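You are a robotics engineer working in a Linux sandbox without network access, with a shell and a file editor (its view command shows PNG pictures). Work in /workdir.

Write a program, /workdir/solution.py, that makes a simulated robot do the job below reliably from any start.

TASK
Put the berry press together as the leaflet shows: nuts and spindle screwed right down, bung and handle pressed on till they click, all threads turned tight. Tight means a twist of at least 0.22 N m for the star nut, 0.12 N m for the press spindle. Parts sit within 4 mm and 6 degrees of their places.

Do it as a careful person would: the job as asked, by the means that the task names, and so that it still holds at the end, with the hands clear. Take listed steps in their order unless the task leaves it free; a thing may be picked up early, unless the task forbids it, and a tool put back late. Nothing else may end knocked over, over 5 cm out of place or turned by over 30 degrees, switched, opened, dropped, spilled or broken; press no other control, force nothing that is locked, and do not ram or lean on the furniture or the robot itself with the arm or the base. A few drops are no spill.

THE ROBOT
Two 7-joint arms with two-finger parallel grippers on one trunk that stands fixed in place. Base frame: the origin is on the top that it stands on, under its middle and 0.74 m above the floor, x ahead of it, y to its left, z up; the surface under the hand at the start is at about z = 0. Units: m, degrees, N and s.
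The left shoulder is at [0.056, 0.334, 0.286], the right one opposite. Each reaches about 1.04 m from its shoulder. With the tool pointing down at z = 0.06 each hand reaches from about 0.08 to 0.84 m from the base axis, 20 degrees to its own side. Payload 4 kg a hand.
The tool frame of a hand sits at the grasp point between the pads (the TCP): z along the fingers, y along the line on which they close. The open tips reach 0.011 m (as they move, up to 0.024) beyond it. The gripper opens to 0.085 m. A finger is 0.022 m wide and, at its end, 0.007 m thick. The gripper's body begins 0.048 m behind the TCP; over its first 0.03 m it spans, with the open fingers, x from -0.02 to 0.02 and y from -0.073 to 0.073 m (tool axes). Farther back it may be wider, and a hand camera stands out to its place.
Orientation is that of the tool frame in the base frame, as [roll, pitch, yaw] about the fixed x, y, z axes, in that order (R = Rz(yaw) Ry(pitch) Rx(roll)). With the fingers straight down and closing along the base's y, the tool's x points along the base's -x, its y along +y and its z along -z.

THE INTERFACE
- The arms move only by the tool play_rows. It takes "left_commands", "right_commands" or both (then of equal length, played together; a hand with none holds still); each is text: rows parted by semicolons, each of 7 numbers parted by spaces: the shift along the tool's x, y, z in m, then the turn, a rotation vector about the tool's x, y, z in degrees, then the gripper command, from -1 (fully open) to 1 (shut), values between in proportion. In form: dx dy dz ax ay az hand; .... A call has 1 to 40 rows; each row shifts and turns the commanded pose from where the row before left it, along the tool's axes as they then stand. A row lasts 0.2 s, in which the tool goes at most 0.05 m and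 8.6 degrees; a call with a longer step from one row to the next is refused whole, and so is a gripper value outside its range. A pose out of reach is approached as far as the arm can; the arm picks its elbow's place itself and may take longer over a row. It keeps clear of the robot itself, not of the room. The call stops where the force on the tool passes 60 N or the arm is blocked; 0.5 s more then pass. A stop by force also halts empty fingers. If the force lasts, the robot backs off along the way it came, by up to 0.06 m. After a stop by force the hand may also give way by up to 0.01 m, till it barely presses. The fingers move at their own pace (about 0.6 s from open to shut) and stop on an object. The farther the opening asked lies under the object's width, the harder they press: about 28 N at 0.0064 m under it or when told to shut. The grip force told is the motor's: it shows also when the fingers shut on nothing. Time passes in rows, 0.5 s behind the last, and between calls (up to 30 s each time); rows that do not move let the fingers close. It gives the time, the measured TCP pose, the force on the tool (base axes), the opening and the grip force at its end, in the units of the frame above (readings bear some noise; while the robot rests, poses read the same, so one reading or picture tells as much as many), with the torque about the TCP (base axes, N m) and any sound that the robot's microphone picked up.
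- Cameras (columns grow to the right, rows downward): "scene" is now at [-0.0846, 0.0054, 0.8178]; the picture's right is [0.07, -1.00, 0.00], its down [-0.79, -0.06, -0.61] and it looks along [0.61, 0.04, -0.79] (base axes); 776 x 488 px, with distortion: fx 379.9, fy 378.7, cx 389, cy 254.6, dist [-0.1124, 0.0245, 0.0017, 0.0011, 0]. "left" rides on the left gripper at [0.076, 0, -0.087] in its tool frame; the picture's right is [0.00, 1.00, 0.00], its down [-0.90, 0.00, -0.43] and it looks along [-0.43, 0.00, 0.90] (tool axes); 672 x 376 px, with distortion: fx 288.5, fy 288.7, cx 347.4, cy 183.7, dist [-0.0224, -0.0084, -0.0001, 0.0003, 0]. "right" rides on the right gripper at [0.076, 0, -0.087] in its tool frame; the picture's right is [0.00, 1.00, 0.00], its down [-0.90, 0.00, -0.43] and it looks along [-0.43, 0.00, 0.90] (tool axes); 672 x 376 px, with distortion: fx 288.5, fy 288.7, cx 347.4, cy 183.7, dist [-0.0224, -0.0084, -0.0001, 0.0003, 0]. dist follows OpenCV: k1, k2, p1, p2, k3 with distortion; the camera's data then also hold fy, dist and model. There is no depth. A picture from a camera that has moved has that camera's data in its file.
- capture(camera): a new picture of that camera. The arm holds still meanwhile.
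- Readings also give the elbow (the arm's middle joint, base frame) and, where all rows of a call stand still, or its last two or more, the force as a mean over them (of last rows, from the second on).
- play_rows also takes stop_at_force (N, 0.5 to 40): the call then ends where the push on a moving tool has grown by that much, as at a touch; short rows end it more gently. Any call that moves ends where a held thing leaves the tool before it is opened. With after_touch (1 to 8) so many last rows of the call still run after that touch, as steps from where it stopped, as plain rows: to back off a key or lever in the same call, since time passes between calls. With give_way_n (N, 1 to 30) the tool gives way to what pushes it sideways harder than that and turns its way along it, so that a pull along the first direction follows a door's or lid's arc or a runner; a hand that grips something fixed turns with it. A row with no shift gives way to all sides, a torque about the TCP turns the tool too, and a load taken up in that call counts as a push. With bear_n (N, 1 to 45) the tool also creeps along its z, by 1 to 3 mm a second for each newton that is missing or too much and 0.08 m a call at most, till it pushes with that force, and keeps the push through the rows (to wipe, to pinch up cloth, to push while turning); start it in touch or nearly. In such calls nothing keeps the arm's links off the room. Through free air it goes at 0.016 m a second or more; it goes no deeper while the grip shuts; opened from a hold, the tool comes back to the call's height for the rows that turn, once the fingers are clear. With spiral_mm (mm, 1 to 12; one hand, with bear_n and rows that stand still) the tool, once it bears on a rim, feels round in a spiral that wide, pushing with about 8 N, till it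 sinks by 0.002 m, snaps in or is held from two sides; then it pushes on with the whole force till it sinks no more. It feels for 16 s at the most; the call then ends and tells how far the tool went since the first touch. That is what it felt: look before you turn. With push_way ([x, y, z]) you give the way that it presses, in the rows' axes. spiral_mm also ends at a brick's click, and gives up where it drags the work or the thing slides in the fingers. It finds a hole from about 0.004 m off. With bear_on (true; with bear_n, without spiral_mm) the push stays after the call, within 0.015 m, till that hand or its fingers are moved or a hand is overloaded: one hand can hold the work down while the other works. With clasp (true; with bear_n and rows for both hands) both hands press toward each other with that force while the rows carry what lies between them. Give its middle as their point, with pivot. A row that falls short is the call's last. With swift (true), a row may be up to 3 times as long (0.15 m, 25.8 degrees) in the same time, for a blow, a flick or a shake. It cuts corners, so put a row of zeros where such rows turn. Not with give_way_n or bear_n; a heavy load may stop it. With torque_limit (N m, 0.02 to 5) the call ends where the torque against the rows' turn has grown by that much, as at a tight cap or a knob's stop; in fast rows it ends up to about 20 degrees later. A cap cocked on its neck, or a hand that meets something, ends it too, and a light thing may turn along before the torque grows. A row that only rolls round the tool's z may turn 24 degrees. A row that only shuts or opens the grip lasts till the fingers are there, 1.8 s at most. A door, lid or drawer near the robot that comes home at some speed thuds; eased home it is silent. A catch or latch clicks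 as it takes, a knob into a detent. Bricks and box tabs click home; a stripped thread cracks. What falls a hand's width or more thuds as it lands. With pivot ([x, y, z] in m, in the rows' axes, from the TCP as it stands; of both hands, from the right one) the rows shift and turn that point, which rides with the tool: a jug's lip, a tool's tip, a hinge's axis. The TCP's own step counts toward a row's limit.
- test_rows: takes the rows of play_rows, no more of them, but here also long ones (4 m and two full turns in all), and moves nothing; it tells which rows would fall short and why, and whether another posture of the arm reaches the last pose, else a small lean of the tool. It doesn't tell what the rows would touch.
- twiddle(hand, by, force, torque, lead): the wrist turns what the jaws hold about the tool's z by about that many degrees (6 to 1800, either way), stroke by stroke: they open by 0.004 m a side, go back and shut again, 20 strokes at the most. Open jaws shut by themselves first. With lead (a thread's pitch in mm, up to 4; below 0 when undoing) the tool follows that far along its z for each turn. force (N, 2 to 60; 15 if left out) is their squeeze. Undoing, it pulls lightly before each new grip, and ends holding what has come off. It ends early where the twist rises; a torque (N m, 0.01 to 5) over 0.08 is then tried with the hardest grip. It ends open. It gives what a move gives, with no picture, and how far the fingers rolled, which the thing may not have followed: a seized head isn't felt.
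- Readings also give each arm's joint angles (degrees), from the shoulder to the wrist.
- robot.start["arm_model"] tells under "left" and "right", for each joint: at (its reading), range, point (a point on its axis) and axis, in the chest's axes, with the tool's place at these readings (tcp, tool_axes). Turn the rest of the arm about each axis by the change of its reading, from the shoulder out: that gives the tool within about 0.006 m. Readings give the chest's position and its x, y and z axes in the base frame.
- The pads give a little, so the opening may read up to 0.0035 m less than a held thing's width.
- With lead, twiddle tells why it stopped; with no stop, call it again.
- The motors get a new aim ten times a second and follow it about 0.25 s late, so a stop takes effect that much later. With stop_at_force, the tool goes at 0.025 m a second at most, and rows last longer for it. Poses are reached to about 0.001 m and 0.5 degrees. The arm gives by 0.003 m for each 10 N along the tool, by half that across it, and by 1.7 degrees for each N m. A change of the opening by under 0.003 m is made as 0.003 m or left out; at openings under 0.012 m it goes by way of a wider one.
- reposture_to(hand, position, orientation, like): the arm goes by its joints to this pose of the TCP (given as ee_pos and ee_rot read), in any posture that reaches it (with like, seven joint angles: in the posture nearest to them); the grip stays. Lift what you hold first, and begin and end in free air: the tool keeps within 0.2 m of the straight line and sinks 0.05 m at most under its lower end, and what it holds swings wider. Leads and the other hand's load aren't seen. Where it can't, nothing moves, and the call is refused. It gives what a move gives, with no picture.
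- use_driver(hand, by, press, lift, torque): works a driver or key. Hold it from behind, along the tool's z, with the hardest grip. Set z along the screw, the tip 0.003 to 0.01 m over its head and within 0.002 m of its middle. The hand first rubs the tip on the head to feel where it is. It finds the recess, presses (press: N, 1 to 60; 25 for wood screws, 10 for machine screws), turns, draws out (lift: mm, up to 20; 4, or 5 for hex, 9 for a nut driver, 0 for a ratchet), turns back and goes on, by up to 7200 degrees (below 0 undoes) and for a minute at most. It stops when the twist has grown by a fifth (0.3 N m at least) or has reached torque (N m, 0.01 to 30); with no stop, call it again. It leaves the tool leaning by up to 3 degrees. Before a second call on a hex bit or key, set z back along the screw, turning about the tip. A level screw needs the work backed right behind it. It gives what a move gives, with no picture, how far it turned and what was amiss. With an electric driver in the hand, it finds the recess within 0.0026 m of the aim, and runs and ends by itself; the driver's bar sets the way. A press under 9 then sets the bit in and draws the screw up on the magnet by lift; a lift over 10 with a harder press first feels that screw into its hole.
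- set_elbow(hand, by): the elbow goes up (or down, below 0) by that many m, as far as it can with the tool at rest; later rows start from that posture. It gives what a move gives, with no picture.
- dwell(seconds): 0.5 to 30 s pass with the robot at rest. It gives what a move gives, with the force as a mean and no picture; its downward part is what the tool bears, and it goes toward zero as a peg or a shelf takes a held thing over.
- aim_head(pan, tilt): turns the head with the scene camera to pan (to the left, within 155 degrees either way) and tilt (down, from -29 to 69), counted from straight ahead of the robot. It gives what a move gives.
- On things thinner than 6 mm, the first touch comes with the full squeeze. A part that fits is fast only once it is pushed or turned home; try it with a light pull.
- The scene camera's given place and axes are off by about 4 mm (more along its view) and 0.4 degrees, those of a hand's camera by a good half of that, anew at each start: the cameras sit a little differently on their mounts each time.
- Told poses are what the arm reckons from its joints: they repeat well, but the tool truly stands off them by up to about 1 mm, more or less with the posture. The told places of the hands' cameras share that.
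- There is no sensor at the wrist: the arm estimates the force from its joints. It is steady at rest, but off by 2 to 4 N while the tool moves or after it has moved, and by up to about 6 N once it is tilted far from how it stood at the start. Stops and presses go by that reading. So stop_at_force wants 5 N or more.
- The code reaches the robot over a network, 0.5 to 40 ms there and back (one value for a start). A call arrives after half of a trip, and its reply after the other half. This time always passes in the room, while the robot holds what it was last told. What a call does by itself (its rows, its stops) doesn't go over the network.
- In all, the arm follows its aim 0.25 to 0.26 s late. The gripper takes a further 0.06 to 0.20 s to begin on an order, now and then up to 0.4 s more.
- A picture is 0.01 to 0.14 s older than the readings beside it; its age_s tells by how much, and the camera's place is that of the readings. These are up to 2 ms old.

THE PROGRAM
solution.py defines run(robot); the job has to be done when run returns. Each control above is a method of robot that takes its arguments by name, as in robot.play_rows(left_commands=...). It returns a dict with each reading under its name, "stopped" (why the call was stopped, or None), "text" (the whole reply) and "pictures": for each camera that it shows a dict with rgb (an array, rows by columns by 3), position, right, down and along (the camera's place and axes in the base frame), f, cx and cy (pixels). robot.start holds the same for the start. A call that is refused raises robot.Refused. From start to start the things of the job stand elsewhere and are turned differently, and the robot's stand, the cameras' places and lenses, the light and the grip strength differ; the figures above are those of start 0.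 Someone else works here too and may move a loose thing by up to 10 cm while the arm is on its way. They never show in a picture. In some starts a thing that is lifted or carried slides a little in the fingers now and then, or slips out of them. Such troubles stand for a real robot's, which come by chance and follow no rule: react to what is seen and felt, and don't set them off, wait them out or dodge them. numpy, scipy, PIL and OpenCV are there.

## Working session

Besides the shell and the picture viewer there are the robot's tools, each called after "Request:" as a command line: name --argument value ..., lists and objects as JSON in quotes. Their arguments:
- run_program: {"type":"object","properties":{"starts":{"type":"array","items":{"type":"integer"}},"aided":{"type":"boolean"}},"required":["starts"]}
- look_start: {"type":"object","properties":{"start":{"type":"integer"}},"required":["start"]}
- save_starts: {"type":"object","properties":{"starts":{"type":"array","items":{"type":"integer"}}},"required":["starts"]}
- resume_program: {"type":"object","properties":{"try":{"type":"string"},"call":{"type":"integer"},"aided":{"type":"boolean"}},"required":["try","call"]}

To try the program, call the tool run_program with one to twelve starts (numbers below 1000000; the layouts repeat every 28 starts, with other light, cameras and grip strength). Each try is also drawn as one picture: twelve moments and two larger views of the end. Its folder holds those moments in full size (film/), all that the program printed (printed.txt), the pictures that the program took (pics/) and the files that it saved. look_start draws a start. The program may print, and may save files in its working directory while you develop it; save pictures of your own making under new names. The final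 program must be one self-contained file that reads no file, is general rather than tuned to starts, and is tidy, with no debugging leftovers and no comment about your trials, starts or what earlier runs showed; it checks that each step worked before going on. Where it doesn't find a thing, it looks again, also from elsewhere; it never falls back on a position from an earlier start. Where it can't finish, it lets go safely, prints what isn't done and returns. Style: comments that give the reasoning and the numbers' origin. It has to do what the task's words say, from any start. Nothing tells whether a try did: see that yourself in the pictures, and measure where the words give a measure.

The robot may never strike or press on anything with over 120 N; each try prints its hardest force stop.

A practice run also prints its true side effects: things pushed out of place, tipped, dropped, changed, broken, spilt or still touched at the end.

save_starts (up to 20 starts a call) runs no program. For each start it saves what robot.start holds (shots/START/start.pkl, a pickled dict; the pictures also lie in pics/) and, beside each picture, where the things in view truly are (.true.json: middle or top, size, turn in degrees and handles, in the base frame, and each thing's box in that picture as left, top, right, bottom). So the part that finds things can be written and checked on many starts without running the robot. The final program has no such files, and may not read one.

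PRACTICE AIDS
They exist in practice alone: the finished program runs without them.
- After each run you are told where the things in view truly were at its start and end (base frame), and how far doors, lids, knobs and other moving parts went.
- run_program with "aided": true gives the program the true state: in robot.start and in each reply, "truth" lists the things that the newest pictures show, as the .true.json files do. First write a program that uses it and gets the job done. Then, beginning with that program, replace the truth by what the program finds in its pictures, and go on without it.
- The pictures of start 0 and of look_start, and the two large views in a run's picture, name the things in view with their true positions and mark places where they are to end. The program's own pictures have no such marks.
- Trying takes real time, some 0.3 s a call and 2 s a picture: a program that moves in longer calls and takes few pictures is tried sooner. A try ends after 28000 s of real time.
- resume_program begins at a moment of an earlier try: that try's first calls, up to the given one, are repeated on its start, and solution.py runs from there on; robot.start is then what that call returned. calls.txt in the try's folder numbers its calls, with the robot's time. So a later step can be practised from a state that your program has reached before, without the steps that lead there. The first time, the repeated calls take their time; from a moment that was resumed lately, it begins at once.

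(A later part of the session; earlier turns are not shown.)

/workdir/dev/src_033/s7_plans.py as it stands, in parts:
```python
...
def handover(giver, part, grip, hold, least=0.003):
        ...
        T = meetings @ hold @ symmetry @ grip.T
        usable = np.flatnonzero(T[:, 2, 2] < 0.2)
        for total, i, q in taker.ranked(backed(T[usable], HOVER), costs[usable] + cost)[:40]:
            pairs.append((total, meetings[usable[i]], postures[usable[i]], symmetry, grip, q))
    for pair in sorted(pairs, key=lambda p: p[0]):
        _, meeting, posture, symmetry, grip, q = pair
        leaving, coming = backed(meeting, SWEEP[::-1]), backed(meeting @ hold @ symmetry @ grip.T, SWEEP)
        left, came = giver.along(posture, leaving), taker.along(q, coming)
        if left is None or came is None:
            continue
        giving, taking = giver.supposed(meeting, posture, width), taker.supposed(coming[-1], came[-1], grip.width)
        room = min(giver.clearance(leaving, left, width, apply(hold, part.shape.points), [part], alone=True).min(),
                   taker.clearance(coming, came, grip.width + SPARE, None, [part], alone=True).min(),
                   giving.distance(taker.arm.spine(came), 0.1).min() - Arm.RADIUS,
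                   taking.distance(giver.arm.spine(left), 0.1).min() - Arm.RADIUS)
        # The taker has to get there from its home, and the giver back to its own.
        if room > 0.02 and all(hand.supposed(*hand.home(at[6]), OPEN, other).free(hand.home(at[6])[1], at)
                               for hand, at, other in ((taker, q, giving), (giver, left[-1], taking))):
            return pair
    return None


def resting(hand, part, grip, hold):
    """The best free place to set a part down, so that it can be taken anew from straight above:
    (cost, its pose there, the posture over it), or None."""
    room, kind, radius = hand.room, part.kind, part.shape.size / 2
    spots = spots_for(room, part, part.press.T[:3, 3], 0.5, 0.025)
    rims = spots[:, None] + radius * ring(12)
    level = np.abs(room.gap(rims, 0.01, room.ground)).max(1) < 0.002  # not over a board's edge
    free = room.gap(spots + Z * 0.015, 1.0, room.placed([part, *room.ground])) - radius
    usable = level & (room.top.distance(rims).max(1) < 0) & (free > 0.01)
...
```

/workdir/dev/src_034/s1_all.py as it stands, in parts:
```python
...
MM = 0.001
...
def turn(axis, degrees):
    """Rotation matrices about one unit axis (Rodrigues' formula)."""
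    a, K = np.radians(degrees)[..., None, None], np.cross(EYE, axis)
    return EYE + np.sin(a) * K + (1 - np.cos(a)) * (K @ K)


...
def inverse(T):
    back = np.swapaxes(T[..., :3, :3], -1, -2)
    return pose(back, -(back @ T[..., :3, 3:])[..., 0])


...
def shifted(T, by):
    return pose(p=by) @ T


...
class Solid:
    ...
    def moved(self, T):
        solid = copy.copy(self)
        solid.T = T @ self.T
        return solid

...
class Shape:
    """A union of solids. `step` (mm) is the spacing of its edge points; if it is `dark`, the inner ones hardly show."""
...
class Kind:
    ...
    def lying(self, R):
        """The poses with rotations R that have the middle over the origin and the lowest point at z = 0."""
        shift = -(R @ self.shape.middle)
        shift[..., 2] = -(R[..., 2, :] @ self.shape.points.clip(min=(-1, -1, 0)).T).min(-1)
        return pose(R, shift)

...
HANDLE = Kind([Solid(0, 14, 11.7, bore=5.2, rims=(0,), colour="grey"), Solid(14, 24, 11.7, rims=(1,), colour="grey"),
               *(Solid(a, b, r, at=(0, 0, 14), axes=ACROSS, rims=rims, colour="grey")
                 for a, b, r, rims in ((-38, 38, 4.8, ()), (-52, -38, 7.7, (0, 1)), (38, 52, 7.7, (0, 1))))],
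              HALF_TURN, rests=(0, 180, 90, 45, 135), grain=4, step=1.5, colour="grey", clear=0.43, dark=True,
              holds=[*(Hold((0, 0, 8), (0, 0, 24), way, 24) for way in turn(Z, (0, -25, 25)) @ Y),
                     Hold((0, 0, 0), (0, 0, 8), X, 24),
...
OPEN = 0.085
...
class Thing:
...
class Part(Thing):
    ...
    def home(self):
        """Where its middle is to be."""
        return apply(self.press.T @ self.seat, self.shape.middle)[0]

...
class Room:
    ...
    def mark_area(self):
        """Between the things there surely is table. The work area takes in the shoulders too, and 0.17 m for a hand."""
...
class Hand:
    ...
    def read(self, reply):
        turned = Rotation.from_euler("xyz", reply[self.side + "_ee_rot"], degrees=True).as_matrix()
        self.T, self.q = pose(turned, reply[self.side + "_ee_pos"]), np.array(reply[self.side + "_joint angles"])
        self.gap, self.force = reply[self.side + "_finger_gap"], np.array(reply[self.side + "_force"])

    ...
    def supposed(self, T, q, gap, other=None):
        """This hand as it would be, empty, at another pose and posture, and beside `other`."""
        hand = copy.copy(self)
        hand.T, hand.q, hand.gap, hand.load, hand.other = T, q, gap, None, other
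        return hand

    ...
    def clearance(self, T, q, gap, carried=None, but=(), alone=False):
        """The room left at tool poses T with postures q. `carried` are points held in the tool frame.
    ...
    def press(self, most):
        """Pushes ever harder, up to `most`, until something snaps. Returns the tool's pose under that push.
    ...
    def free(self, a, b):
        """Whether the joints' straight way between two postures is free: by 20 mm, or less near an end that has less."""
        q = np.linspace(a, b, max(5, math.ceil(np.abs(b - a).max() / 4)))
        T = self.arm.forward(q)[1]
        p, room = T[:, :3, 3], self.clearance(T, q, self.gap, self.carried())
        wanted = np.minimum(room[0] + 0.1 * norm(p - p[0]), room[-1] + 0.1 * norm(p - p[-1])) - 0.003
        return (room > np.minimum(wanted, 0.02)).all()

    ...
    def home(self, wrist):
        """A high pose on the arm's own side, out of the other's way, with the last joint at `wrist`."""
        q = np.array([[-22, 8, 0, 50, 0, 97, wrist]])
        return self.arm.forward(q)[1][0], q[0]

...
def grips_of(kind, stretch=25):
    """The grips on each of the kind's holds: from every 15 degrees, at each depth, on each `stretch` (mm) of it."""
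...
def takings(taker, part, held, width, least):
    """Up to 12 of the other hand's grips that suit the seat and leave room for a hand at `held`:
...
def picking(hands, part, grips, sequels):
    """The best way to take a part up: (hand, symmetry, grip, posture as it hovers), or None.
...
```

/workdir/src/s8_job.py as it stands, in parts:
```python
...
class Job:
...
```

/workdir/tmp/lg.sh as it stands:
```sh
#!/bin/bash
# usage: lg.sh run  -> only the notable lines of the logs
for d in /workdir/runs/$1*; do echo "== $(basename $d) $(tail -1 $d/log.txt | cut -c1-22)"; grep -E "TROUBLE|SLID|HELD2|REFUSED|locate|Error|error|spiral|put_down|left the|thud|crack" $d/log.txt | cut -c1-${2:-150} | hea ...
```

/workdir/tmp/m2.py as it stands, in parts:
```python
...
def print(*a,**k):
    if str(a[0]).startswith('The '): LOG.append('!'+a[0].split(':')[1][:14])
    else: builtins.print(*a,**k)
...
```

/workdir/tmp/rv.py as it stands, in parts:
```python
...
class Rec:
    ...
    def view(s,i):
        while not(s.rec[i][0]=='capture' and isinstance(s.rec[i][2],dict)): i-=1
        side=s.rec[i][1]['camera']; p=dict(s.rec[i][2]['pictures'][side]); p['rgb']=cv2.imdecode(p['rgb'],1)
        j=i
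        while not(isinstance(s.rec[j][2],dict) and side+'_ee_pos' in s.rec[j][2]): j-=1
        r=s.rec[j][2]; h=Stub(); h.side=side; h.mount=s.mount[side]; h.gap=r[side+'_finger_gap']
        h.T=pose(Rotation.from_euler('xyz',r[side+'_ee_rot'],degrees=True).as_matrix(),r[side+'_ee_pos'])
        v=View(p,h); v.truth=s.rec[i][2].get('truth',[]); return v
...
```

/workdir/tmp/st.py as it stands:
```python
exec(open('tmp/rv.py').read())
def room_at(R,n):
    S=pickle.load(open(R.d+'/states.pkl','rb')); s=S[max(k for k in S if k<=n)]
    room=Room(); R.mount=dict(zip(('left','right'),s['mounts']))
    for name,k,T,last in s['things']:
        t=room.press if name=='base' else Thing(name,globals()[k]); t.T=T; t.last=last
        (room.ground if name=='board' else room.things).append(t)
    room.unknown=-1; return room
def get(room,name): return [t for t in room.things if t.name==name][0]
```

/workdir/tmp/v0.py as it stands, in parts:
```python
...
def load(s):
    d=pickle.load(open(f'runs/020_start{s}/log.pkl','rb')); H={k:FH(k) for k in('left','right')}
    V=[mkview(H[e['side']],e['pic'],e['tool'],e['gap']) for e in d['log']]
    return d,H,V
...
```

Request:
run_program --starts '[107,113,129,136,142,160]' --aided true

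```text
start 107: the program ran to its end; ended at 1404 s after 484 calls; force stops 0; side effects: none; picture: runs/035_start107/film.png
truly, at the start (base frame, m): berry press base middle [0.469, 0.02, 0.089], turned -175.0 degrees; drain plate middle [0.64, -0.2, 0.024], turned 92.0 degrees; press basket middle [0.626, -0.343, 0.052], turned -174.0 degrees; wooden ram middle [0.462, -0.275, 0.055], turned -146.0 degrees; press yoke middle [0.55, 0.296, 0.02], turned 94.0 degrees; spacer sleeve middle [0.452, 0.213, 0.075], turned 92.0 degrees; spacer sleeve middle [0.45, 0.283, 0.075], turned 92.0 degrees; star nut middle [0.612, 0.226, 0.02], turned 38.0 degrees; star nut middle [0.631, 0.296, 0.02], turned 88.0 degrees; press spindle middle [0.424, 0.393, 0.021], turned -13.0 degrees; press handle middle [0.542, 0.526, 0.012], turned -159.0 degrees; outlet bung middle [0.679, 0.336, 0.018], turned 135.0 degrees; berry press leaflet middle [0.226, 0.019, 0.133], turned 90.0 degrees; press parts board middle [0.574, -0.277, 0.005], turned 92.0 degrees; press fittings board middle [0.549, 0.326, 0.02], turned 92.0 degrees
truly, at the end (base frame, m): berry press base middle [0.469, 0.02, 0.089], turned -175.0 degrees; drain plate middle [0.471, 0.001, 0.037], turned 118.0 degrees; press basket middle [0.472, 0.001, 0.071], turned -98.0 degrees; wooden ram middle [0.473, 0.0, 0.098], turned -120.0 degrees; press yoke middle [0.471, 0.001, 0.161], turned 5.0 degrees; spacer sleeve middle [0.555, 0.009, 0.084], turned 38.0 degrees; spacer sleeve middle [0.386, -0.006, 0.084], turned 54.0 degrees; star nut middle [0.386, -0.006, 0.177], turned -26.0 degrees; star nut middle [0.555, 0.009, 0.177], turned -27.0 degrees; press spindle middle [0.471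, 0.001, 0.19], turned 160.0 degrees; press handle middle [0.471, 0.001, 0.234], turned 5.0 degrees; outlet bung middle [0.463, 0.078, 0.046], turned 157.0 degrees; citrus press lever middle [0.19, 0.702, 0.386], turned to 80.0 degrees (shut 80.0, open 0.0)
truly, parts that move: citrus press lever turns from 80 (shut) to 0 (open) degrees: 80 at the start, 80 to 80 on the way, 80 at the end
The spindle: it doesn't lie as it was seen before.
The press is put together.

start 113: the program ran to its end; ended at 1615 s after 557 calls; force stops 0; side effects: none; picture: runs/035_start113/film.png
truly, at the start (base frame, m): berry press base middle [0.529, 0.066, 0.089], turned 144.0 degrees; drain plate middle [0.464, -0.169, 0.024], turned 179.0 degrees; press basket middle [0.309, -0.216, 0.052], turned -47.0 degrees; wooden ram middle [0.278, -0.044, 0.055], turned 159.0 degrees; press yoke middle [0.728, 0.255, 0.02], turned 47.0 degrees; spacer sleeve middle [0.601, 0.269, 0.075], turned 45.0 degrees; spacer sleeve middle [0.651, 0.318, 0.075], turned 45.0 degrees; star nut middle [0.742, 0.127, 0.02], turned 45.0 degrees; star nut middle [0.785, 0.228, 0.02], turned -9.0 degrees; press spindle middle [0.75, 0.415, 0.021], turned -88.0 degrees; press handle middle [0.833, 0.359, 0.021], turned 135.0 degrees; outlet bung middle [0.85, 0.199, 0.018], turned 20.0 degrees; berry press leaflet middle [0.378, 0.297, 0.133], turned 48.0 degrees; press parts board middle [0.333, -0.138, 0.005], turned 43.0 degrees; press fittings board middle [0.75, 0.276, 0.02], turned 45.0 degrees
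truly, at the end (base frame, m): berry press base middle [0.529, 0.066, 0.089], turned 144.0 degrees; drain plate middle [0.519, 0.051, 0.037], turned 173.0 degrees; press basket middle [0.519, 0.051, 0.071], turned -43.0 degrees; wooden ram middle [0.519, 0.052, 0.098], turned -167.0 degrees; press yoke middle [0.518, 0.052, 0.161], turned 144.0 degrees; spacer sleeve middle [0.449, 0.101, 0.084], turned 19.0 degrees; spacer sleeve middle [0.587, 0.001, 0.084], turned 19.0 degrees; star nut middle [0.449, 0.101, 0.177], turned -59.0 degrees; star nut middle [0.587, 0.001, 0.177], turned -2.0 degrees; press spindle middle [0.518, 0.052, 0.19], turned -123.0 degrees; press handle middle [0.518, 0.052, 0.234], turned 144.0 degrees; outlet bung middle [0.563, 0.113, 0.046], turned 72.0 degrees
truly, parts that move: citrus press lever turns from 80 (shut) to 0 (open) degrees: 80 at the start, 80 to 80 on the way, 80 at the end
The star nut: the fingers have closed to 0 mm, not 32.
The spindle: it doesn't lie as it was seen before.
The spindle: it doesn't lie as it was seen before.
The press is put together.

start 129: the program ran to its end; ended at 1762 s after 639 calls; force stops 0; side effects: none; picture: runs/035_start129/film.png
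truly, at the start (base frame, m): berry press base middle [0.506, 0.101, 0.089], turned 52.0 degrees; drain plate middle [0.406, -0.137, 0.024], turned 44.0 degrees; press basket middle [0.26, -0.183, 0.052], turned 45.0 degrees; wooden ram middle [0.301, -0.042, 0.055], turned 39.0 degrees; press yoke middle [0.715, 0.276, 0.02], turned 43.0 degrees; spacer sleeve middle [0.589, 0.299, 0.075], turned 41.0 degrees; spacer sleeve middle [0.642, 0.345, 0.075], turned 41.0 degrees; star nut middle [0.719, 0.148, 0.02], turned 41.0 degrees; star nut middle [0.797, 0.213, 0.02], turned 1.0 degrees; press spindle middle [0.726, 0.462, 0.019], turned 105.0 degrees; press handle middle [0.906, 0.351, 0.013], turned -177.0 degrees; outlet bung middle [0.876, 0.232, 0.018], turned -92.0 degrees; berry press leaflet middle [0.318, 0.284, 0.133], turned 45.0 degrees; press parts board middle [0.305, -0.141, 0.005], turned 44.0 degrees; press fittings board middle [0.737, 0.296, 0.02], turned 41.0 degrees; citrus press lever middle [0.772, 0.786, 0.386], turned to 80.0 degrees (shut 80.0, open 0.0)
truly, at the end (base frame, m): berry press base middle [0.506, 0.101, 0.089], turned 52.0 degrees; drain plate middle [0.492, 0.112, 0.037], turned 60.0 degrees; press basket middle [0.491, 0.112, 0.071], turned 106.0 degrees; wooden ram middle [0.491, 0.112, 0.098], turned 74.0 degrees; press yoke middle [0.491, 0.112, 0.161], turned 52.0 degrees; spacer sleeve middle [0.544, 0.179, 0.084], turned 70.0 degrees; spacer sleeve middle [0.439, 0.046, 0.084], turned 2.0 degrees; star nut middle [0.544, 0.179, 0.177], turned 30.0 degrees; star nut middle [0.439, 0.046, 0.177], turned 26.0 degrees; press spindle middle [0.491, 0.112, 0.19], turned -172.0 degrees; press handle middle [0.491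, 0.112, 0.234], turned -128.0 degrees; outlet bung middle [0.551, 0.065, 0.046], turned 37.0 degrees
truly, parts that move: citrus press lever turns from 80 (shut) to 0 (open) degrees: 80 at the start, 80 to 80 on the way, 80 at the end
The sleeve: it has left the fingers.
The yoke: it has slid in the fingers.
The spindle: it doesn't lie as it was seen before.
The handle: it has left the fingers.
The press is put together.

start 136: the program ran to its end; ended at 1528 s after 543 calls; force stops 0; side effects: none; picture: runs/035_start136/film.png
truly, at the start (base frame, m): berry press base middle [0.565, 0.058, 0.089], turned -31.0 degrees; drain plate middle [0.398, -0.131, 0.024], turned -131.0 degrees; press basket middle [0.306, -0.222, 0.052], turned 44.0 degrees; wooden ram middle [0.251, -0.075, 0.055], turned 149.0 degrees; press yoke middle [0.728, 0.255, 0.02], turned 47.0 degrees; spacer sleeve middle [0.601, 0.269, 0.075], turned 45.0 degrees; spacer sleeve middle [0.651, 0.318, 0.075], turned 45.0 degrees; star nut middle [0.808, 0.109, 0.014], turned -127.0 degrees; star nut middle [0.776, 0.218, 0.02], turned -66.0 degrees; press spindle middle [0.753, 0.408, 0.021], turned -120.0 degrees; press handle middle [0.833, 0.359, 0.021], turned 135.0 degrees; outlet bung middle [0.916, 0.25, 0.018], turned 65.0 degrees; berry press leaflet middle [0.359, 0.355, 0.133], turned 40.0 degrees; press parts board middle [0.318, -0.127, 0.005], turned 44.0 degrees
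truly, at the end (base frame, m): berry press base middle [0.565, 0.058, 0.089], turned -31.0 degrees; drain plate middle [0.574, 0.074, 0.037], turned -157.0 degrees; press basket middle [0.575, 0.074, 0.071], turned 52.0 degrees; wooden ram middle [0.574, 0.074, 0.098], turned -140.0 degrees; press yoke middle [0.575, 0.074, 0.161], turned -31.0 degrees; spacer sleeve middle [0.648, 0.03, 0.084], turned 97.0 degrees; spacer sleeve middle [0.502, 0.117, 0.084], turned 33.0 degrees; star nut middle [0.501, 0.117, 0.177], turned -4.0 degrees; star nut middle [0.647, 0.03, 0.177], turned -56.0 degrees; press spindle middle [0.575, 0.074, 0.19], turned 107.0 degrees; press handle middle [0.575, 0.074, 0.234], turned 150.0 degrees; outlet bung middle [0.535, 0.008, 0.046], turned 125.0 degrees
truly, parts that move: citrus press lever turns from 80 (shut) to 0 (open) degrees: 80 at the start, 80 to 80 on the way, 80 at the end
The ram: it doesn't lie as it was seen before.
The press is put together.

start 142: the program ran to its end; ended at 1429 s after 508 calls; force stops 0; side effects: none; picture: runs/035_start142/film.png
truly, at the start (base frame, m): berry press base middle [0.443, 0.025, 0.089], turned -88.0 degrees; drain plate middle [0.638, -0.188, 0.024], turned 117.0 degrees; press basket middle [0.65, -0.343, 0.052], turned -177.0 degrees; wooden ram middle [0.412, -0.255, 0.055], turned -50.0 degrees; press yoke middle [0.54, 0.298, 0.02], turned 89.0 degrees; spacer sleeve middle [0.436, 0.223, 0.075], turned 87.0 degrees; spacer sleeve middle [0.44, 0.293, 0.075], turned 87.0 degrees; star nut middle [0.636, 0.213, 0.02], turned 87.0 degrees; star nut middle [0.599, 0.302, 0.02], turned -150.0 degrees; press spindle middle [0.407, 0.434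, 0.021], turned 24.0 degrees; press handle middle [0.58, 0.481, 0.02], turned 103.0 degrees; outlet bung middle [0.615, 0.39, 0.018], turned -98.0 degrees; berry press leaflet middle [0.2, -0.019, 0.133], turned 85.0 degrees; press fittings board middle [0.542, 0.328, 0.02], turned 87.0 degrees; press parts board middle [0.54, -0.277, 0.005], turned 90.0 degrees
truly, at the end (base frame, m): berry press base middle [0.443, 0.025, 0.089], turned -88.0 degrees; drain plate middle [0.462, 0.025, 0.037], turned 164.0 degrees; press basket middle [0.461, 0.025, 0.071], turned -136.0 degrees; wooden ram middle [0.461, 0.025, 0.098], turned -27.0 degrees; press yoke middle [0.462, 0.026, 0.161], turned 92.0 degrees; spacer sleeve middle [0.457, 0.11, 0.084], turned 83.0 degrees; spacer sleeve middle [0.465, -0.059, 0.084], turned 94.0 degrees; star nut middle [0.465, -0.059, 0.177], turned 67.0 degrees; star nut middle [0.458, 0.111, 0.177], turned 128.0 degrees; press spindle middle [0.462, 0.026, 0.19], turned -168.0 degrees; press handle middle [0.462, 0.026, 0.234], turned 92.0 degrees; outlet bung middle [0.385, 0.023, 0.046], turned 97.0 degrees
truly, parts that move: citrus press lever turns from 80 (shut) to 0 (open) degrees: 80 at the start, 80 to 80 on the way, 80 at the end
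The bung: it has slid in the fingers.
The star nut: it doesn't lie as it was seen before.
The press is put together.

start 160: the program ran to its end; ended at 1413 s after 509 calls; force stops 0; side effects: none; picture: runs/035_start160/film.png
truly, at the start (base frame, m): berry press base middle [0.487, 0.042, 0.089], turned 88.0 degrees; drain plate middle [0.449, -0.179, 0.024], turned 56.0 degrees; press basket middle [0.638, -0.331, 0.052], turned 80.0 degrees; wooden ram middle [0.474, -0.341, 0.055], turned 157.0 degrees; press yoke middle [0.518, 0.292, 0.02], turned 92.0 degrees; spacer sleeve middle [0.418, 0.213, 0.075], turned 90.0 degrees; spacer sleeve middle [0.418, 0.283, 0.075], turned 90.0 degrees; star nut middle [0.618, 0.212, 0.02], turned 90.0 degrees; star nut middle [0.584, 0.297, 0.02], turned 68.0 degrees; press spindle middle [0.385, 0.406, 0.021], turned 73.0 degrees; press handle middle [0.557, 0.454, 0.021], turned -13.0 degrees; outlet bung middle [0.647, 0.404, 0.018], turned 11.0 degrees; press fittings board middle [0.518, 0.322, 0.02], turned 90.0 degrees; berry press leaflet middle [0.214, -0.037, 0.133], turned 93.0 degrees; press parts board middle [0.55, -0.269, 0.005], turned 87.0 degrees
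truly, at the end (base frame, m): berry press base middle [0.487, 0.042, 0.089], turned 88.0 degrees; drain plate middle [0.469, 0.043, 0.037], turned 59.0 degrees; press basket middle [0.47, 0.043, 0.071], turned 61.0 degrees; wooden ram middle [0.47, 0.043, 0.098], turned 161.0 degrees; press yoke middle [0.47, 0.043, 0.161], turned 88.0 degrees; spacer sleeve middle [0.466, -0.042, 0.084], turned 67.0 degrees; spacer sleeve middle [0.473, 0.127, 0.084], turned 79.0 degrees; star nut middle [0.466, -0.042, 0.177], turned -176.0 degrees; star nut middle [0.472, 0.128, 0.177], turned 57.0 degrees; press spindle middle [0.47, 0.043, 0.19], turned 122.0 degrees; press handle middle [0.47, 0.043, 0.234], turned -92.0 degrees; outlet bung middle [0.546, 0.04, 0.046], turned -66.0 degrees
truly, parts that move: citrus press lever turns from 80 (shut) to 0 (open) degrees: 80 at the start, 80 to 80 on the way, 80 at the end
The bung: it has left the fingers.
The ram: it has left the fingers.
The ram: it has left the fingers.
The press is put together.
```

```bash
cd /workdir; cp -r src dev/src_035; grep -B5 -A9 "closed to 0" runs/035_start113/log.txt | cut -c1-150; echo; tmp/lg.sh 035_start129 140 14; tmp/lg.sh 035_start160 140 14; grep -B1 -h "TROUBLE in confirm" runs/035*/log.txt | grep search | cut -c1-130
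```

```text
[   570 #283 c 131] DONE yoke
[   570 #283 c 131] ATTEMPT star nut
[   570 #283 c 131]   pick star nut ('left', 32, array([ 7. ,  0. , 27.5]), array([ 0.,  0., -1.]), 'lean', 0)
[   574 #287 c 131]   search star nut r0.01 n1 -> 1.04 mid [743.  127.   18.9] tilt 0 err [ 1.  -0.  -1.1]
[   574 #287 c 131]   confirm star nut 1.02 d [ 0.8 -0.2 -0.1] r [ 0.1  0.3 -0.4] mid [742.9 127.1  18.7] tilt 0 err [ 0.9  0.1 -1.3]
[   580 #290 c 131] TROUBLE in close_on : the fingers have closed to 0 mm, not 32
[   582 #292 c 131] ATTEMPT star nut
[   582 #292 c 131]   locate
[   607 #302 c 134]   search star nut r0.16 n3 -> 1.26 mid [797.5 175.8  18.8] tilt 0 err [ 0.5  0.8 -1.2]
[   607 #302 c 137]   pick star nut ('left', 32, array([ 7. ,  0. , 26.1]), array([-0.5,  0. , -0.9]), 'lean', 30)
[   619 #307 c 138]   search star nut r0.01 n1 -> 1.23 mid [797.6 174.9  19.1] tilt 0 err [ 0.6 -0.1 -0.9]
[   619 #307 c 138]   confirm star nut 1.18 d [ 0.3 -0.9  0.3] r [-0.3 -0.2  0.9] mid [797.8 174.9  19. ] tilt 0 err [ 0.8 -0.1 -1. ]
[   624 #310 c 138]   closed left 32.0 of 32
[   628 #313 c 138]   held star nut 0.95  vs grip d [ 0.3 -0.   0.2] r [ 0.  -0.6 -0. ] mid [797.5 174.7  78.1] tilt 1 err [ 0.5 -1.3 -0.9]
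[   628 #313 c 138]   put_down

== 035_start129 [  1762 #639 c1112] EN
[   186 # 85 c  80]   HELD2 bung 0.98 vs grip d [ 0.5 -0.1 -1.6] r [-0.2  0.4  0.3] mid [320.7  60.6 232.9] tilt 18 err [-0.3 -0.4 -1.1]
[   388 #205 c  99] TROUBLE in attempt : it has left the fingers
[   388 #205 c  99]   locate
[   594 #313 c 131]   held yoke 0.47 SLID vs grip d [ 1.3 -0.1  1. ] r [-0.   0.4 -0.2] mid [490.  109.1 205.9] tilt 1 err [-1.  -2.9  1.9]
[   602 #318 c 132]   HELD2 yoke 0.68 vs grip d [-0.3  0.   2.8] r [-0.  -0.1 -0.3] mid [491.  110.4 204.2] tilt 1 err [ 0.  -1.6  0.2]
[   610 #321 c 132] TROUBLE in insert : it has slid in the fingers
[   894 #383 c 139]   put_down
[   931 #405 c 140]   held star nut 0.56 SLID vs grip d [ 0.3 -0.   0.2] r [ 0.   0.3 -0. ] mid [439.5  43.4 216.7] tilt 0 err [ 0.5 -1.6 -2
[   946 #412 c 141]   HELD2 star nut 0.62 vs grip d [ 0.8 -0.  -0.3] r [ 0.   0.3 -0. ] mid [439.7  42.9 217.3] tilt 0 err [ 0.7 -2.1 -1.7]
[  1187 #441 c 152] TROUBLE in confirm : it doesn't lie as it was seen before
[  1187 #441 c 152]   locate
[  1229 #460 c 157]   held spindle 0.28 SLID vs grip d [0.3 0.2 0.2] r [ 0.   0.1 -0.5] mid [727.4 462.3  79.4] tilt 82 err [0.4 1.3 1.4]
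[  1243 #466 c 158]   HELD2 spindle 0.60 vs grip d [-0.   0.1 -0.9] r [-0.  -0.1 -0.1] mid [727.5 462.1  80.6] tilt 82 err [0.5 1.1 2.6]
[  1264 #480 c 159]   HELD2 spindle 0.78 vs grip d [ 0.1 -0.2 -1.2] r [-0.2 -1.6 -0.1] mid [380.8  -8.6 300.8] tilt 37 err [-0.2  2.4  0.8]
== 035_start160 [  1413 #509 c 148] EN
[   166 # 70 c  77] TROUBLE in attempt : it has left the fingers
[   166 # 70 c  77]   locate
[   224 #101 c  83]   HELD2 bung 1.26 vs grip d [-0.6  0.1  1.8] r [-0.  -1.2 -0. ] mid [530.8 133.4 242.2] tilt 89 err [ 0.8 -2.6  0.2]
[   377 #196 c  91]     reposture_to {'hand': 'right', 'position': [0.48605039591253096, -0.17068985291143712, 0.2800038748476368], 'orienta
[   377 #196 c  91] TROUBLE in insert : it has left the fingers
[   377 #196 c  91]   locate
[   406 #213 c  95] TROUBLE in attempt : it has left the fingers
[   406 #213 c  95]   locate
[   447 #240 c  99]   held ram 0.95 SLID vs grip d [ 1.8 -0.1  1.5] r [-0.1 -0.7 -0. ] mid [468.9  44.4 169.5] tilt 1 err [-1.1  1.4  2.5]
[   471 #251 c 100]   HELD2 ram 1.00 vs grip d [0.4 0.  2.9] r [-0.1  0.2  0. ] mid [469.1  43.4 168.1] tilt 0 err [-0.9  0.4  1.1]
[   664 #343 c 130]     play_rows {'bear_n': 8, 'spiral_mm': 4} ['stopped in row 2 (left hand): it sank and bears '] p [471.4  74.6 174.8] F
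[  1163 #441 c 139]   HELD2 spindle 0.91 vs grip d [ 0.1 -0.1 -0.7] r [ 0.2  1.2 -0.1] mid [326.6  57.  212.5] tilt 37 err [ 0.6 -2.   0.5]
[  1033 #355 c 112]   search spindle r0.04 n1 -> 0.72 mid [426.4 404.8  20.2] tilt 82 err [-1.6  0.8 -0.8]
[  1175 #413 c 158]   search spindle r0.04 n1 -> 0.66 mid [767.7 416.   20.3] tilt 82 err [ 0.7  2.  -0.7]
[  1258 #448 c 175]   search spindle r0.04 n1 -> 1.09 mid [391.5 -63.1  20.2] tilt 82 err [ 2.5 -0.1 -0.8]
[  1187 #441 c 152]   search spindle r0.04 n1 -> 0.58 mid [728.5 461.7  20.2] tilt 82 err [ 0.5 -0.3  1.2]
[   373 #182 c  96]   search ram r0.04 n1 -> 0.09 mid [ 268.1 -104.5   34.8] tilt 110 err [-30.9  25.5 -20.2]
[   849 #355 c 130]   search star nut r0.04 n1 -> 0.00 
```

View /workdir/runs/035_start129/film.png

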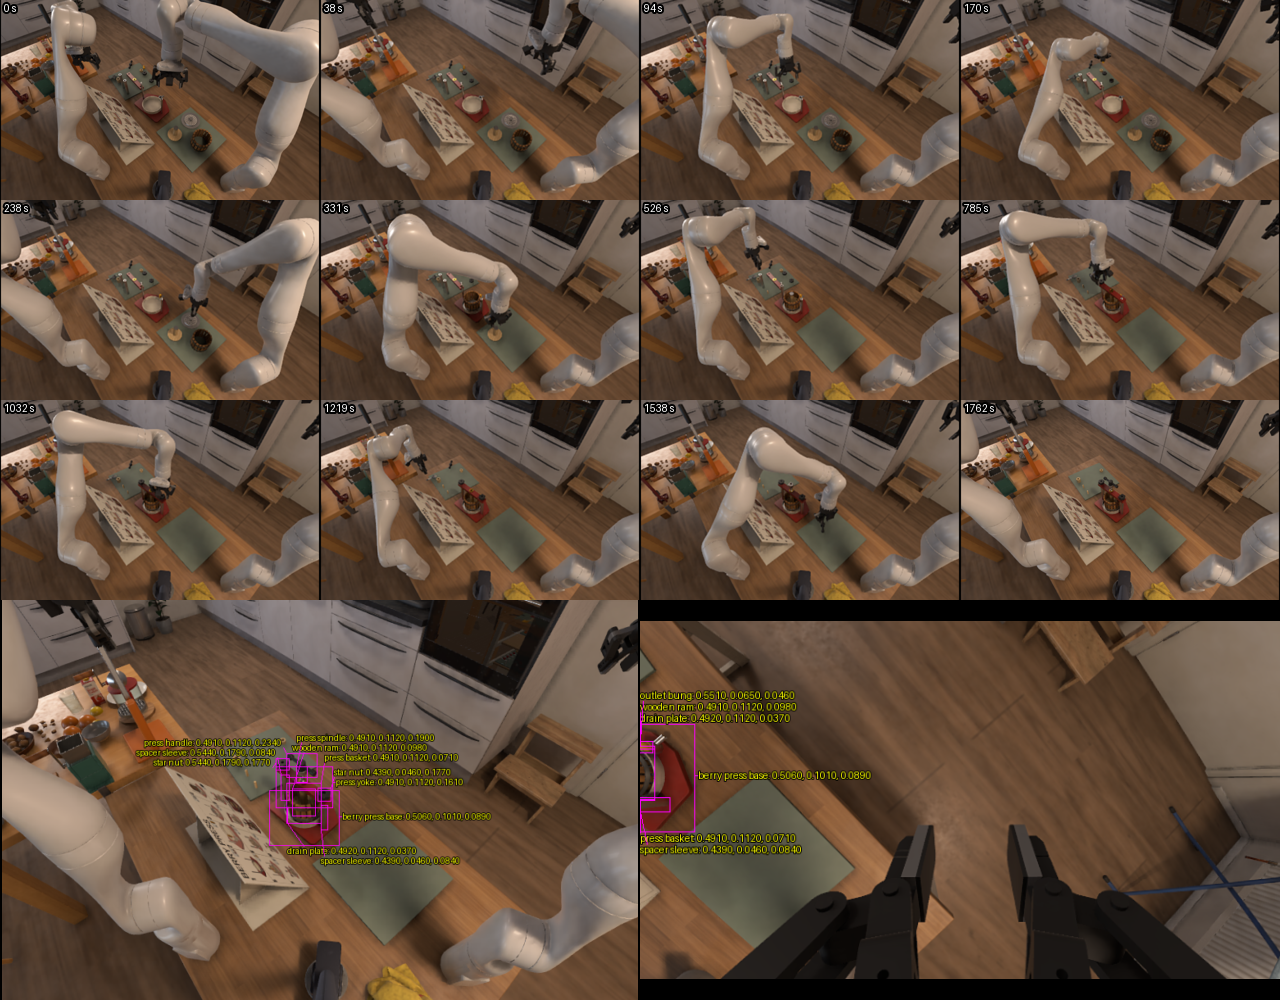

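```bash
cd /workdir; sed -n '/ATTEMPT handle/,/DONE handle/p' runs/035_start129/log.txt | grep -vE "bear_n|  press " | cut -c1-165 | head -50
```

```text
[  1477 #515 c 161] ATTEMPT handle
[  1477 #515 c 172]   pick handle ('left', 24, array([ 6.8,  3.2, 29.5]), array([-0.6, -0.3, -0.7]), 'lean', 42)
[  1500 #522 c 173]   search handle r0.01 n1 -> 0.85 mid [907.1 350.6  11.5] tilt 6 err [ 1.1 -0.4 -1.5]
[  1500 #522 c 173]   confirm handle 0.99 d [ 0.6 -0.7 -0.1] r [ 0.2  0.2 -0.2] mid [907.1 350.6  11.5] tilt 5 err [ 1.1 -0.4 -1.5]
[  1507 #525 c 173]   closed left 23.5 of 24
[  1510 #528 c 173]   held handle 1.13  vs grip d [-0.4 -0.3 -0.3] r [ 0.5  0.4 -0.7] mid [907.5 349.3  70.4] tilt 5 err [ 0.5 -0.7 -1.6]
[  1510 #528 c 173]   put_down
[  1518 #533 c 173]   held handle 1.22  vs grip d [-0.3 -0.3 -0.3] r [ 0.6  0.4 -0.7] mid [367.1 -87.9  90.2] tilt 0 err [ 0.1  0.1 -1.8]
[  1530 #536 c 174]   pick handle ('left', 24, array([ 0. ,  0. , 29.6]), array([ 0.,  0., -1.]), 'lean', 0)
[  1536 #541 c 174]   search handle r0.01 n1 -> 1.11 mid [366.5 -88.5  20. ] tilt 0 err [ 0.5 -0.5 -1. ]
[  1536 #541 c 174]   confirm handle 1.14 d [-0.3 -1.  -0. ] r [-0.  -0.3  0.3] mid [366.6 -88.5  20. ] tilt 0 err [ 0.6 -0.5 -1. ]
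[  1542 #544 c 174]   closed left 23.5 of 24
[  1546 #547 c 174]   held handle 1.01  vs grip d [-0.3 -0.1 -0.2] r [-0.   0.8 -0.2] mid [365.6 -89.1  79.2] tilt 1 err [-0.4 -1.1 -1.8]
[  1548 #548 c 174]     reposture_to {'hand': 'left', 'position': [0.4145819066218131, -0.049978750144035855, 0.18000169521759796], 'orientation': [179.9248602053103
[  1548 #548 c 174] TROUBLE in insert : it has left the fingers
[  1548 #548 c 174] ATTEMPT handle
[  1548 #548 c 174]   locate
[  1571 #561 c 176]   search handle r0.18 n3 -> 0.89 mid [408.8  20.7  10.9] tilt 180 err [-0.2  0.7 -1.1]
[  1571 #561 c 215]   pick handle ('left', 24, array([  0. , -10.1, -15.4]), array([0. , 0.5, 0.9]), 'lean', 30)
[  1618 #569 c 216]   search handle r0.01 n1 -> 0.67 mid [409.6  20.4  10.9] tilt 180 err [ 0.6  0.4 -1.1]
[  1618 #569 c 216]   confirm handle 0.69 d [ 0.9 -0.1 -0.2] r [ 0.6  0.2 -0.3] mid [409.6  20.6  10.7] tilt 179 err [ 0.6  0.6 -1.3]
[  1623 #572 c 216]   closed left 24.0 of 24
[  1627 #575 c 216]   held handle 0.66  vs grip d [0.3 0.1 0.3] r [-0.8 -0.3 -2.2] mid [408.4  21.6  68.5] tilt 180 err [ 0.4  0.6 -1.5]
[  1627 #575 c 221]   put_down
[  1635 #578 c 221]   held handle 0.91  vs grip d [0.3 0.1 0.2] r [-1.  -0.6 -2.2] mid [342.1 -37.7  89.8] tilt 179 err [ 1.1  0.3 -2.2]
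[  1646 #581 c1105]   pick handle ('left', 16, array([37.8, -3.7, -6.9]), array([0.5, 0.2, 0.9]), 'lean', 31)
[  1682 #585 c1106]   search handle r0.01 n1 -> 0.93 mid [340.5 -38.2  20. ] tilt 180 err [-0.5 -0.2 -1. ]
[  1682 #585 c1106]   confirm handle 1.00 d [-1.5 -0.5 -0.2] r [-1.  -0.4 -0.8] mid [340.5 -38.   19.8] tilt 179 err [-0.5  0.  -1.2]
[  1687 #588 c1106]   closed left 16.7 of 16
[  1691 #591 c1106]   held handle 0.63  vs grip d [-0.2  0.1 -0.1] r [ 3.6  0.2 -1.2] mid [339.8 -38.1  79.6] tilt 176 err [-0.2 -0.1 -1.4]
[  1691 #591 c1108]   pass_over
[  1702 #596 c1109]   held handle 0.83  vs grip d [ 0.9 -0.1  0.5] r [ 3.2 -0.3 -1.5] mid [500.3 -15.3 338.8] tilt 67 err [-2.7 -3.3 -1.2]
[  1712 #604 c1109]   HELD2 handle 0.71 vs grip d [ 2.3 -0.2 -1.4] r [ 0.8 -0.1 -0.1] mid [502.3 -14.2 339.7] tilt 65 err [-0.7 -2.2 -0.3]
[  1717 #607 c1109]   closed right 23.5 of 24
[  1726 #613 c1109]   held handle 0.57  vs grip d [ 0.5 -0.4  0.4] r [ 0.   2.  -0.1] mid [503.5 -12.7 340.5] tilt 67 err [-0.5 -0.7  0.5]
[  1734 #618 c1110]   held handle 0.71  vs grip d [ 0.6 -0.2  0.5] r [ 0.   2.5 -0.5] mid [492.1 112.4 267.1] tilt 1 err [0.1 0.4 1.1]
[  1737 #621 c1111]   held handle 0.80  vs grip d [ 0.7 -0.1  0.5] r [ 0.   2.9 -0.7] mid [491.6 113.1 259. ] tilt 0 err [-0.4  0.1  1. ]
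[  1742 #623 c1111]     play_rows {'stop_at_force': 7} ['stopped in row 15 (right hand): the force on the'] p [491.2 112.6 254.1] F [ 0.8 -0.5  1.5] gap 23.5
[  1745 #626 c1111]   inserted off 0.5 -0.4 0.4 cost 145
[  1745 #626 c1111]   press_home
[  1755 #636 c1111]   seated handle n1 0.97 off 0.5 0.6 0.1 mid [491.2 112.1 231.7] tilt 0 err [ 0.2  0.1 -2.3]
[  1755 #636 c1111] DONE handle
```

```bash
cd /workdir; export OMP_NUM_THREADS=1 OPENBLAS_NUM_THREADS=1; cat > tmp/jb.py <<'E'
exec(open('tmp/st.py').read())
def job_at(run,n,m=None):
    """a Job as at the attempt that began at or before call n, with the arms as after call m"""
    R=Rec(run); S=pickle.load(open(R.d+'/states.pkl','rb')); s=S[max(k for k in S if k<=n)]
    class RB: start=R.rec[0][2]
    job=Job(RB); room=job.room; parts=list(job.todo); done=parts[:len(parts)-s['todo']]; job.todo=parts[len(done):]; free=list(parts)
    for name,k,T,last in s['things']:
        kind=globals()[k]; t=room.press if name=='base' else next((p for p in free if p.kind is kind),None)
        if t in free: free.remove(t)
        t=t or Thing(name,kind); t.T=T; t.last=last
        (room.ground if name=='board' else room.things).append(t)
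    room.unknown=-1
    S0=S[min(S)]; keep=[t.T for t in room.ground[1:]+room.things]
    for t,x in zip(room.ground[1:]+room.things,S0['things']): t.T=x[2]
    room.mark_area()
    for t,T in zip(room.ground[1:]+room.things,keep): t.T=T
    for p in done: room.press.shape=Shape(room.press.shape.solids+[x.moved(p.seat) for x in p.shape.solids],room.press.shape.step/MM)
    j=m or n
    while not(isinstance(R.rec[j][2],dict) and 'left_ee_pos' in R.rec[j][2]): j-=1
    for h,mt in zip(job.hands,s['mounts']): h.read(R.rec[j][2]); h.mount=mt; h.aim=h.T
    return job,R
E
cat > tmp/p1.py <<'E'
exec(open('tmp/jb.py').read())
import cProfile,pstats
job,R=job_at('035_start129',548,581); part=job.todo[0]
part.T=shifted(HANDLE.lying(turn(Z,float(sys.argv[1]))@turn(X,180)),np.array([.341,-.038,.008]))
_h=handover; N=[0,0]
def handover(*a,**k):
    t=time.process_time(); r=_h(*a,**k); N[0]+=1; N[1]+=r is not None
    if N[0]<6 or N[0]%25==0: print(N,a[0].side,round(a[2].width*1e3),a[2].T[:3,2],len(takings(a[0].other,a[1],inverse(a[3]),a[2].width,.003)),round(time.process_time()-t,1),flush=True)
    if time.process_time()>150: raise SystemExit
    return r
print([t for t in R.view(585).truth if 'handle' in t['name']], len(grips_of(HANDLE)))
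pr=cProfile.Profile()
try: pr.enable(); r=picking(job.hands,part,grips_of(HANDLE),((0,seating),(100,handover),(1000,resting))); print(r and r[2].width)
finally: pr.disable(); pstats.Stats(pr).sort_stats('cumtime').print_stats(9)
E
python - <<'E'
exec(open('tmp/st.py').read())
R=Rec('035_start129'); print([t for t in R.view(585).truth if 'handle' in t['name']])
E
```

```text
[{'name': 'press handle', 'centre': [0.341, -0.038, 0.021], 'size': [0.104, 0.024, 0.024], 'yaw': 119.0, 'tilt': 180, 'foot_top_z': [0.009, 0.033]}]
```

```bash
cd /workdir; export OMP_NUM_THREADS=1 OPENBLAS_NUM_THREADS=1; python tmp/p1.py 119 2>&1 | cut -c1-150 | grep -v '^$' | head -36
```

```text
[{'name': 'press handle', 'centre': [0.341, -0.038, 0.021], 'size': [0.104, 0.024, 0.024], 'yaw': 119.0, 'tilt': 180, 'foot_top_z': [0.009, 0.033]}] 4
[1, 0] left 16 [-0.  0.  1.] 12 6.9
[2, 0] left 16 [0. 0. 1.] 12 6.2
[3, 0] left 16 [-0.  0.  1.] 12 6.6
[4, 0] left 16 [0. 0. 1.] 12 6.2
[5, 0] left 16 [0.   0.17 0.98] 12 7.0
         126123508 function calls (126120540 primitive calls) in 145.411 seconds
   Ordered by: cumulative time
   List reduced from 265 to 9 due to restriction <9>
   ncalls  tottime  percall  cumtime  percall filename:lineno(function)
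        1    0.003    0.003  145.411  145.411 <string>:1448(picking)
       21    0.008    0.000  145.186    6.914 /workdir/tmp/p1.py:6(handover)
       21    0.338    0.016  145.139    6.911 <string>:1371(handover)
    18497    0.371    0.000   80.142    0.004 <string>:897(clearance)
    55512    0.686    0.000   64.559    0.001 <string>:838(distance)
    55513    1.498    0.000   53.383    0.001 <string>:804(gap)
    97536    8.014    0.000   47.664    0.000 <string>:382(forward)
   171547    0.224    0.000   41.819    0.000 <string>:745(distance)
   847210    8.155    0.000   39.670    0.000 <string>:36(turn)
```

```bash
cd /workdir; export OMP_NUM_THREADS=1 OPENBLAS_NUM_THREADS=1; cat > tmp/p2.py <<'E'
exec(open('tmp/jb.py').read())
job,R=job_at('035_start129',548,581); part=job.todo[0]
part.T=shifted(HANDLE.lying(turn(Z,119.)@turn(X,180)),np.array([.341,-.038,.008]))
src=open('src/s7_plans.py').read(); s=src[src.index('def handover'):src.index('def resting')]
s=s.replace("        if left is None or came is None:\n","        if left is None or came is None:\n            C['along']+=1\n")
s=s.replace("        # The taker has","""        C['room' if room<=0.02 else 'ok']+=1
        if room>.02: C[tuple(bool(hand.supposed(*hand.home(at[6]), OPEN, other).free(hand.home(at[6])[1], at)) for hand, at, other in ((taker, q, giving), (giver, left[-1], taking)))]+=1
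        if room>.02 and C['ok']<4: print(meeting[:3,3],meeting[:3,2],posture,q)
        # The taker has""")
exec(s); C=collections.Counter()
g=[g for g in grips_of(HANDLE) if g.width<.02 and g.T[2,2]>.99][0]; print(g.T)
for h in job.hands:
    C.clear(); r=handover(h,part,g,inverse(g.T)); print(h.side,r is not None,C)
    print([(round(c),x.T[:3,2],x.T[:3,3]*1e3) for c,_,x in takings(h.other,part,g.T,g.width,.003)][:4])
    T,q=h.home(0); print('home',T[:3,3],h.clearance(T[None],q[None],OPEN,alone=True))
E
python tmp/p2.py 2>&1 | cut -c1-250
```

```text
[[ 1.    0.   -0.    0.05]
 [ 0.    1.    0.    0.  ]
 [ 0.    0.    1.    0.  ]
 [ 0.    0.    0.    1.  ]]
[0.59 0.04 0.31] [-0.12 -0.99  0.04] [-17.5   60.13 -29.17  79.88 -67.53  80.01 -35.07] [ -8.37  40.46  -7.62 100.56 -88.93  81.85 -26.7 ]
[0.59 0.04 0.31] [-0.12 -0.99  0.04] [-17.5   60.13 -29.17  79.88 -67.53  80.01 -35.07] [ -8.19  40.47  -7.61 100.54 -89.08  81.74 -26.69]
[0.59 0.04 0.31] [-0.12 -0.99  0.04] [-17.5   60.13 -29.17  79.88 -67.53  80.01 -35.07] [ -8.    40.48  -7.61 100.52 -89.22  81.62 -26.68]
left False Counter({'room': 412, 'along': 47, 'ok': 21, (False, True): 21})
[(146, array([ 0.,  0., -1.]), array([ 0.  ,  0.  , 29.63])), (146, array([ 0.,  0., -1.]), array([ 0.  ,  0.  , 29.63])), (147, array([ 0.,  0., -1.]), array([ 0.  ,  0.  , 28.13])), (147, array([ 0.,  0., -1.]), array([ 0.  ,  0.  , 28.13]))]
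home [0.48 0.5  0.59] [0.03]
[ 0.26 -0.07  0.16] [-0.95  0.31 -0.02] [  3.57  70.59 -25.85  87.9  -27.65  97.47 112.17] [119.83  70.64  -4.77 117.24  76.14  93.76 135.72]
[ 0.26 -0.07  0.16] [-0.95  0.31 -0.02] [  3.57  70.59 -25.85  87.9  -27.65  97.47 112.17] [119.82  70.63  -4.77 117.24  76.14  93.76 -44.27]
[ 0.26 -0.07  0.16] [-0.95  0.31 -0.02] [  3.57  70.59 -25.85  87.9  -27.65  97.47 112.17] [119.59  70.64  -4.77 117.31  76.37  93.78 135.66]
right False Counter({'room': 375, 'along': 93, 'ok': 12, (False, False): 12})
[(104, array([ 0.,  0., -1.]), array([ 0.  ,  0.  , 29.63])), (104, array([ 0.,  0., -1.]), array([ 0.  ,  0.  , 29.63])), (90, array([ 0.,  0., -1.]), array([ 0.  ,  0.  , 29.63])), (90, array([ 0.,  0., -1.]), array([ 0.  ,  0.  , 29.63]))]
home [ 0.48 -0.5   0.59] [0.03]
```

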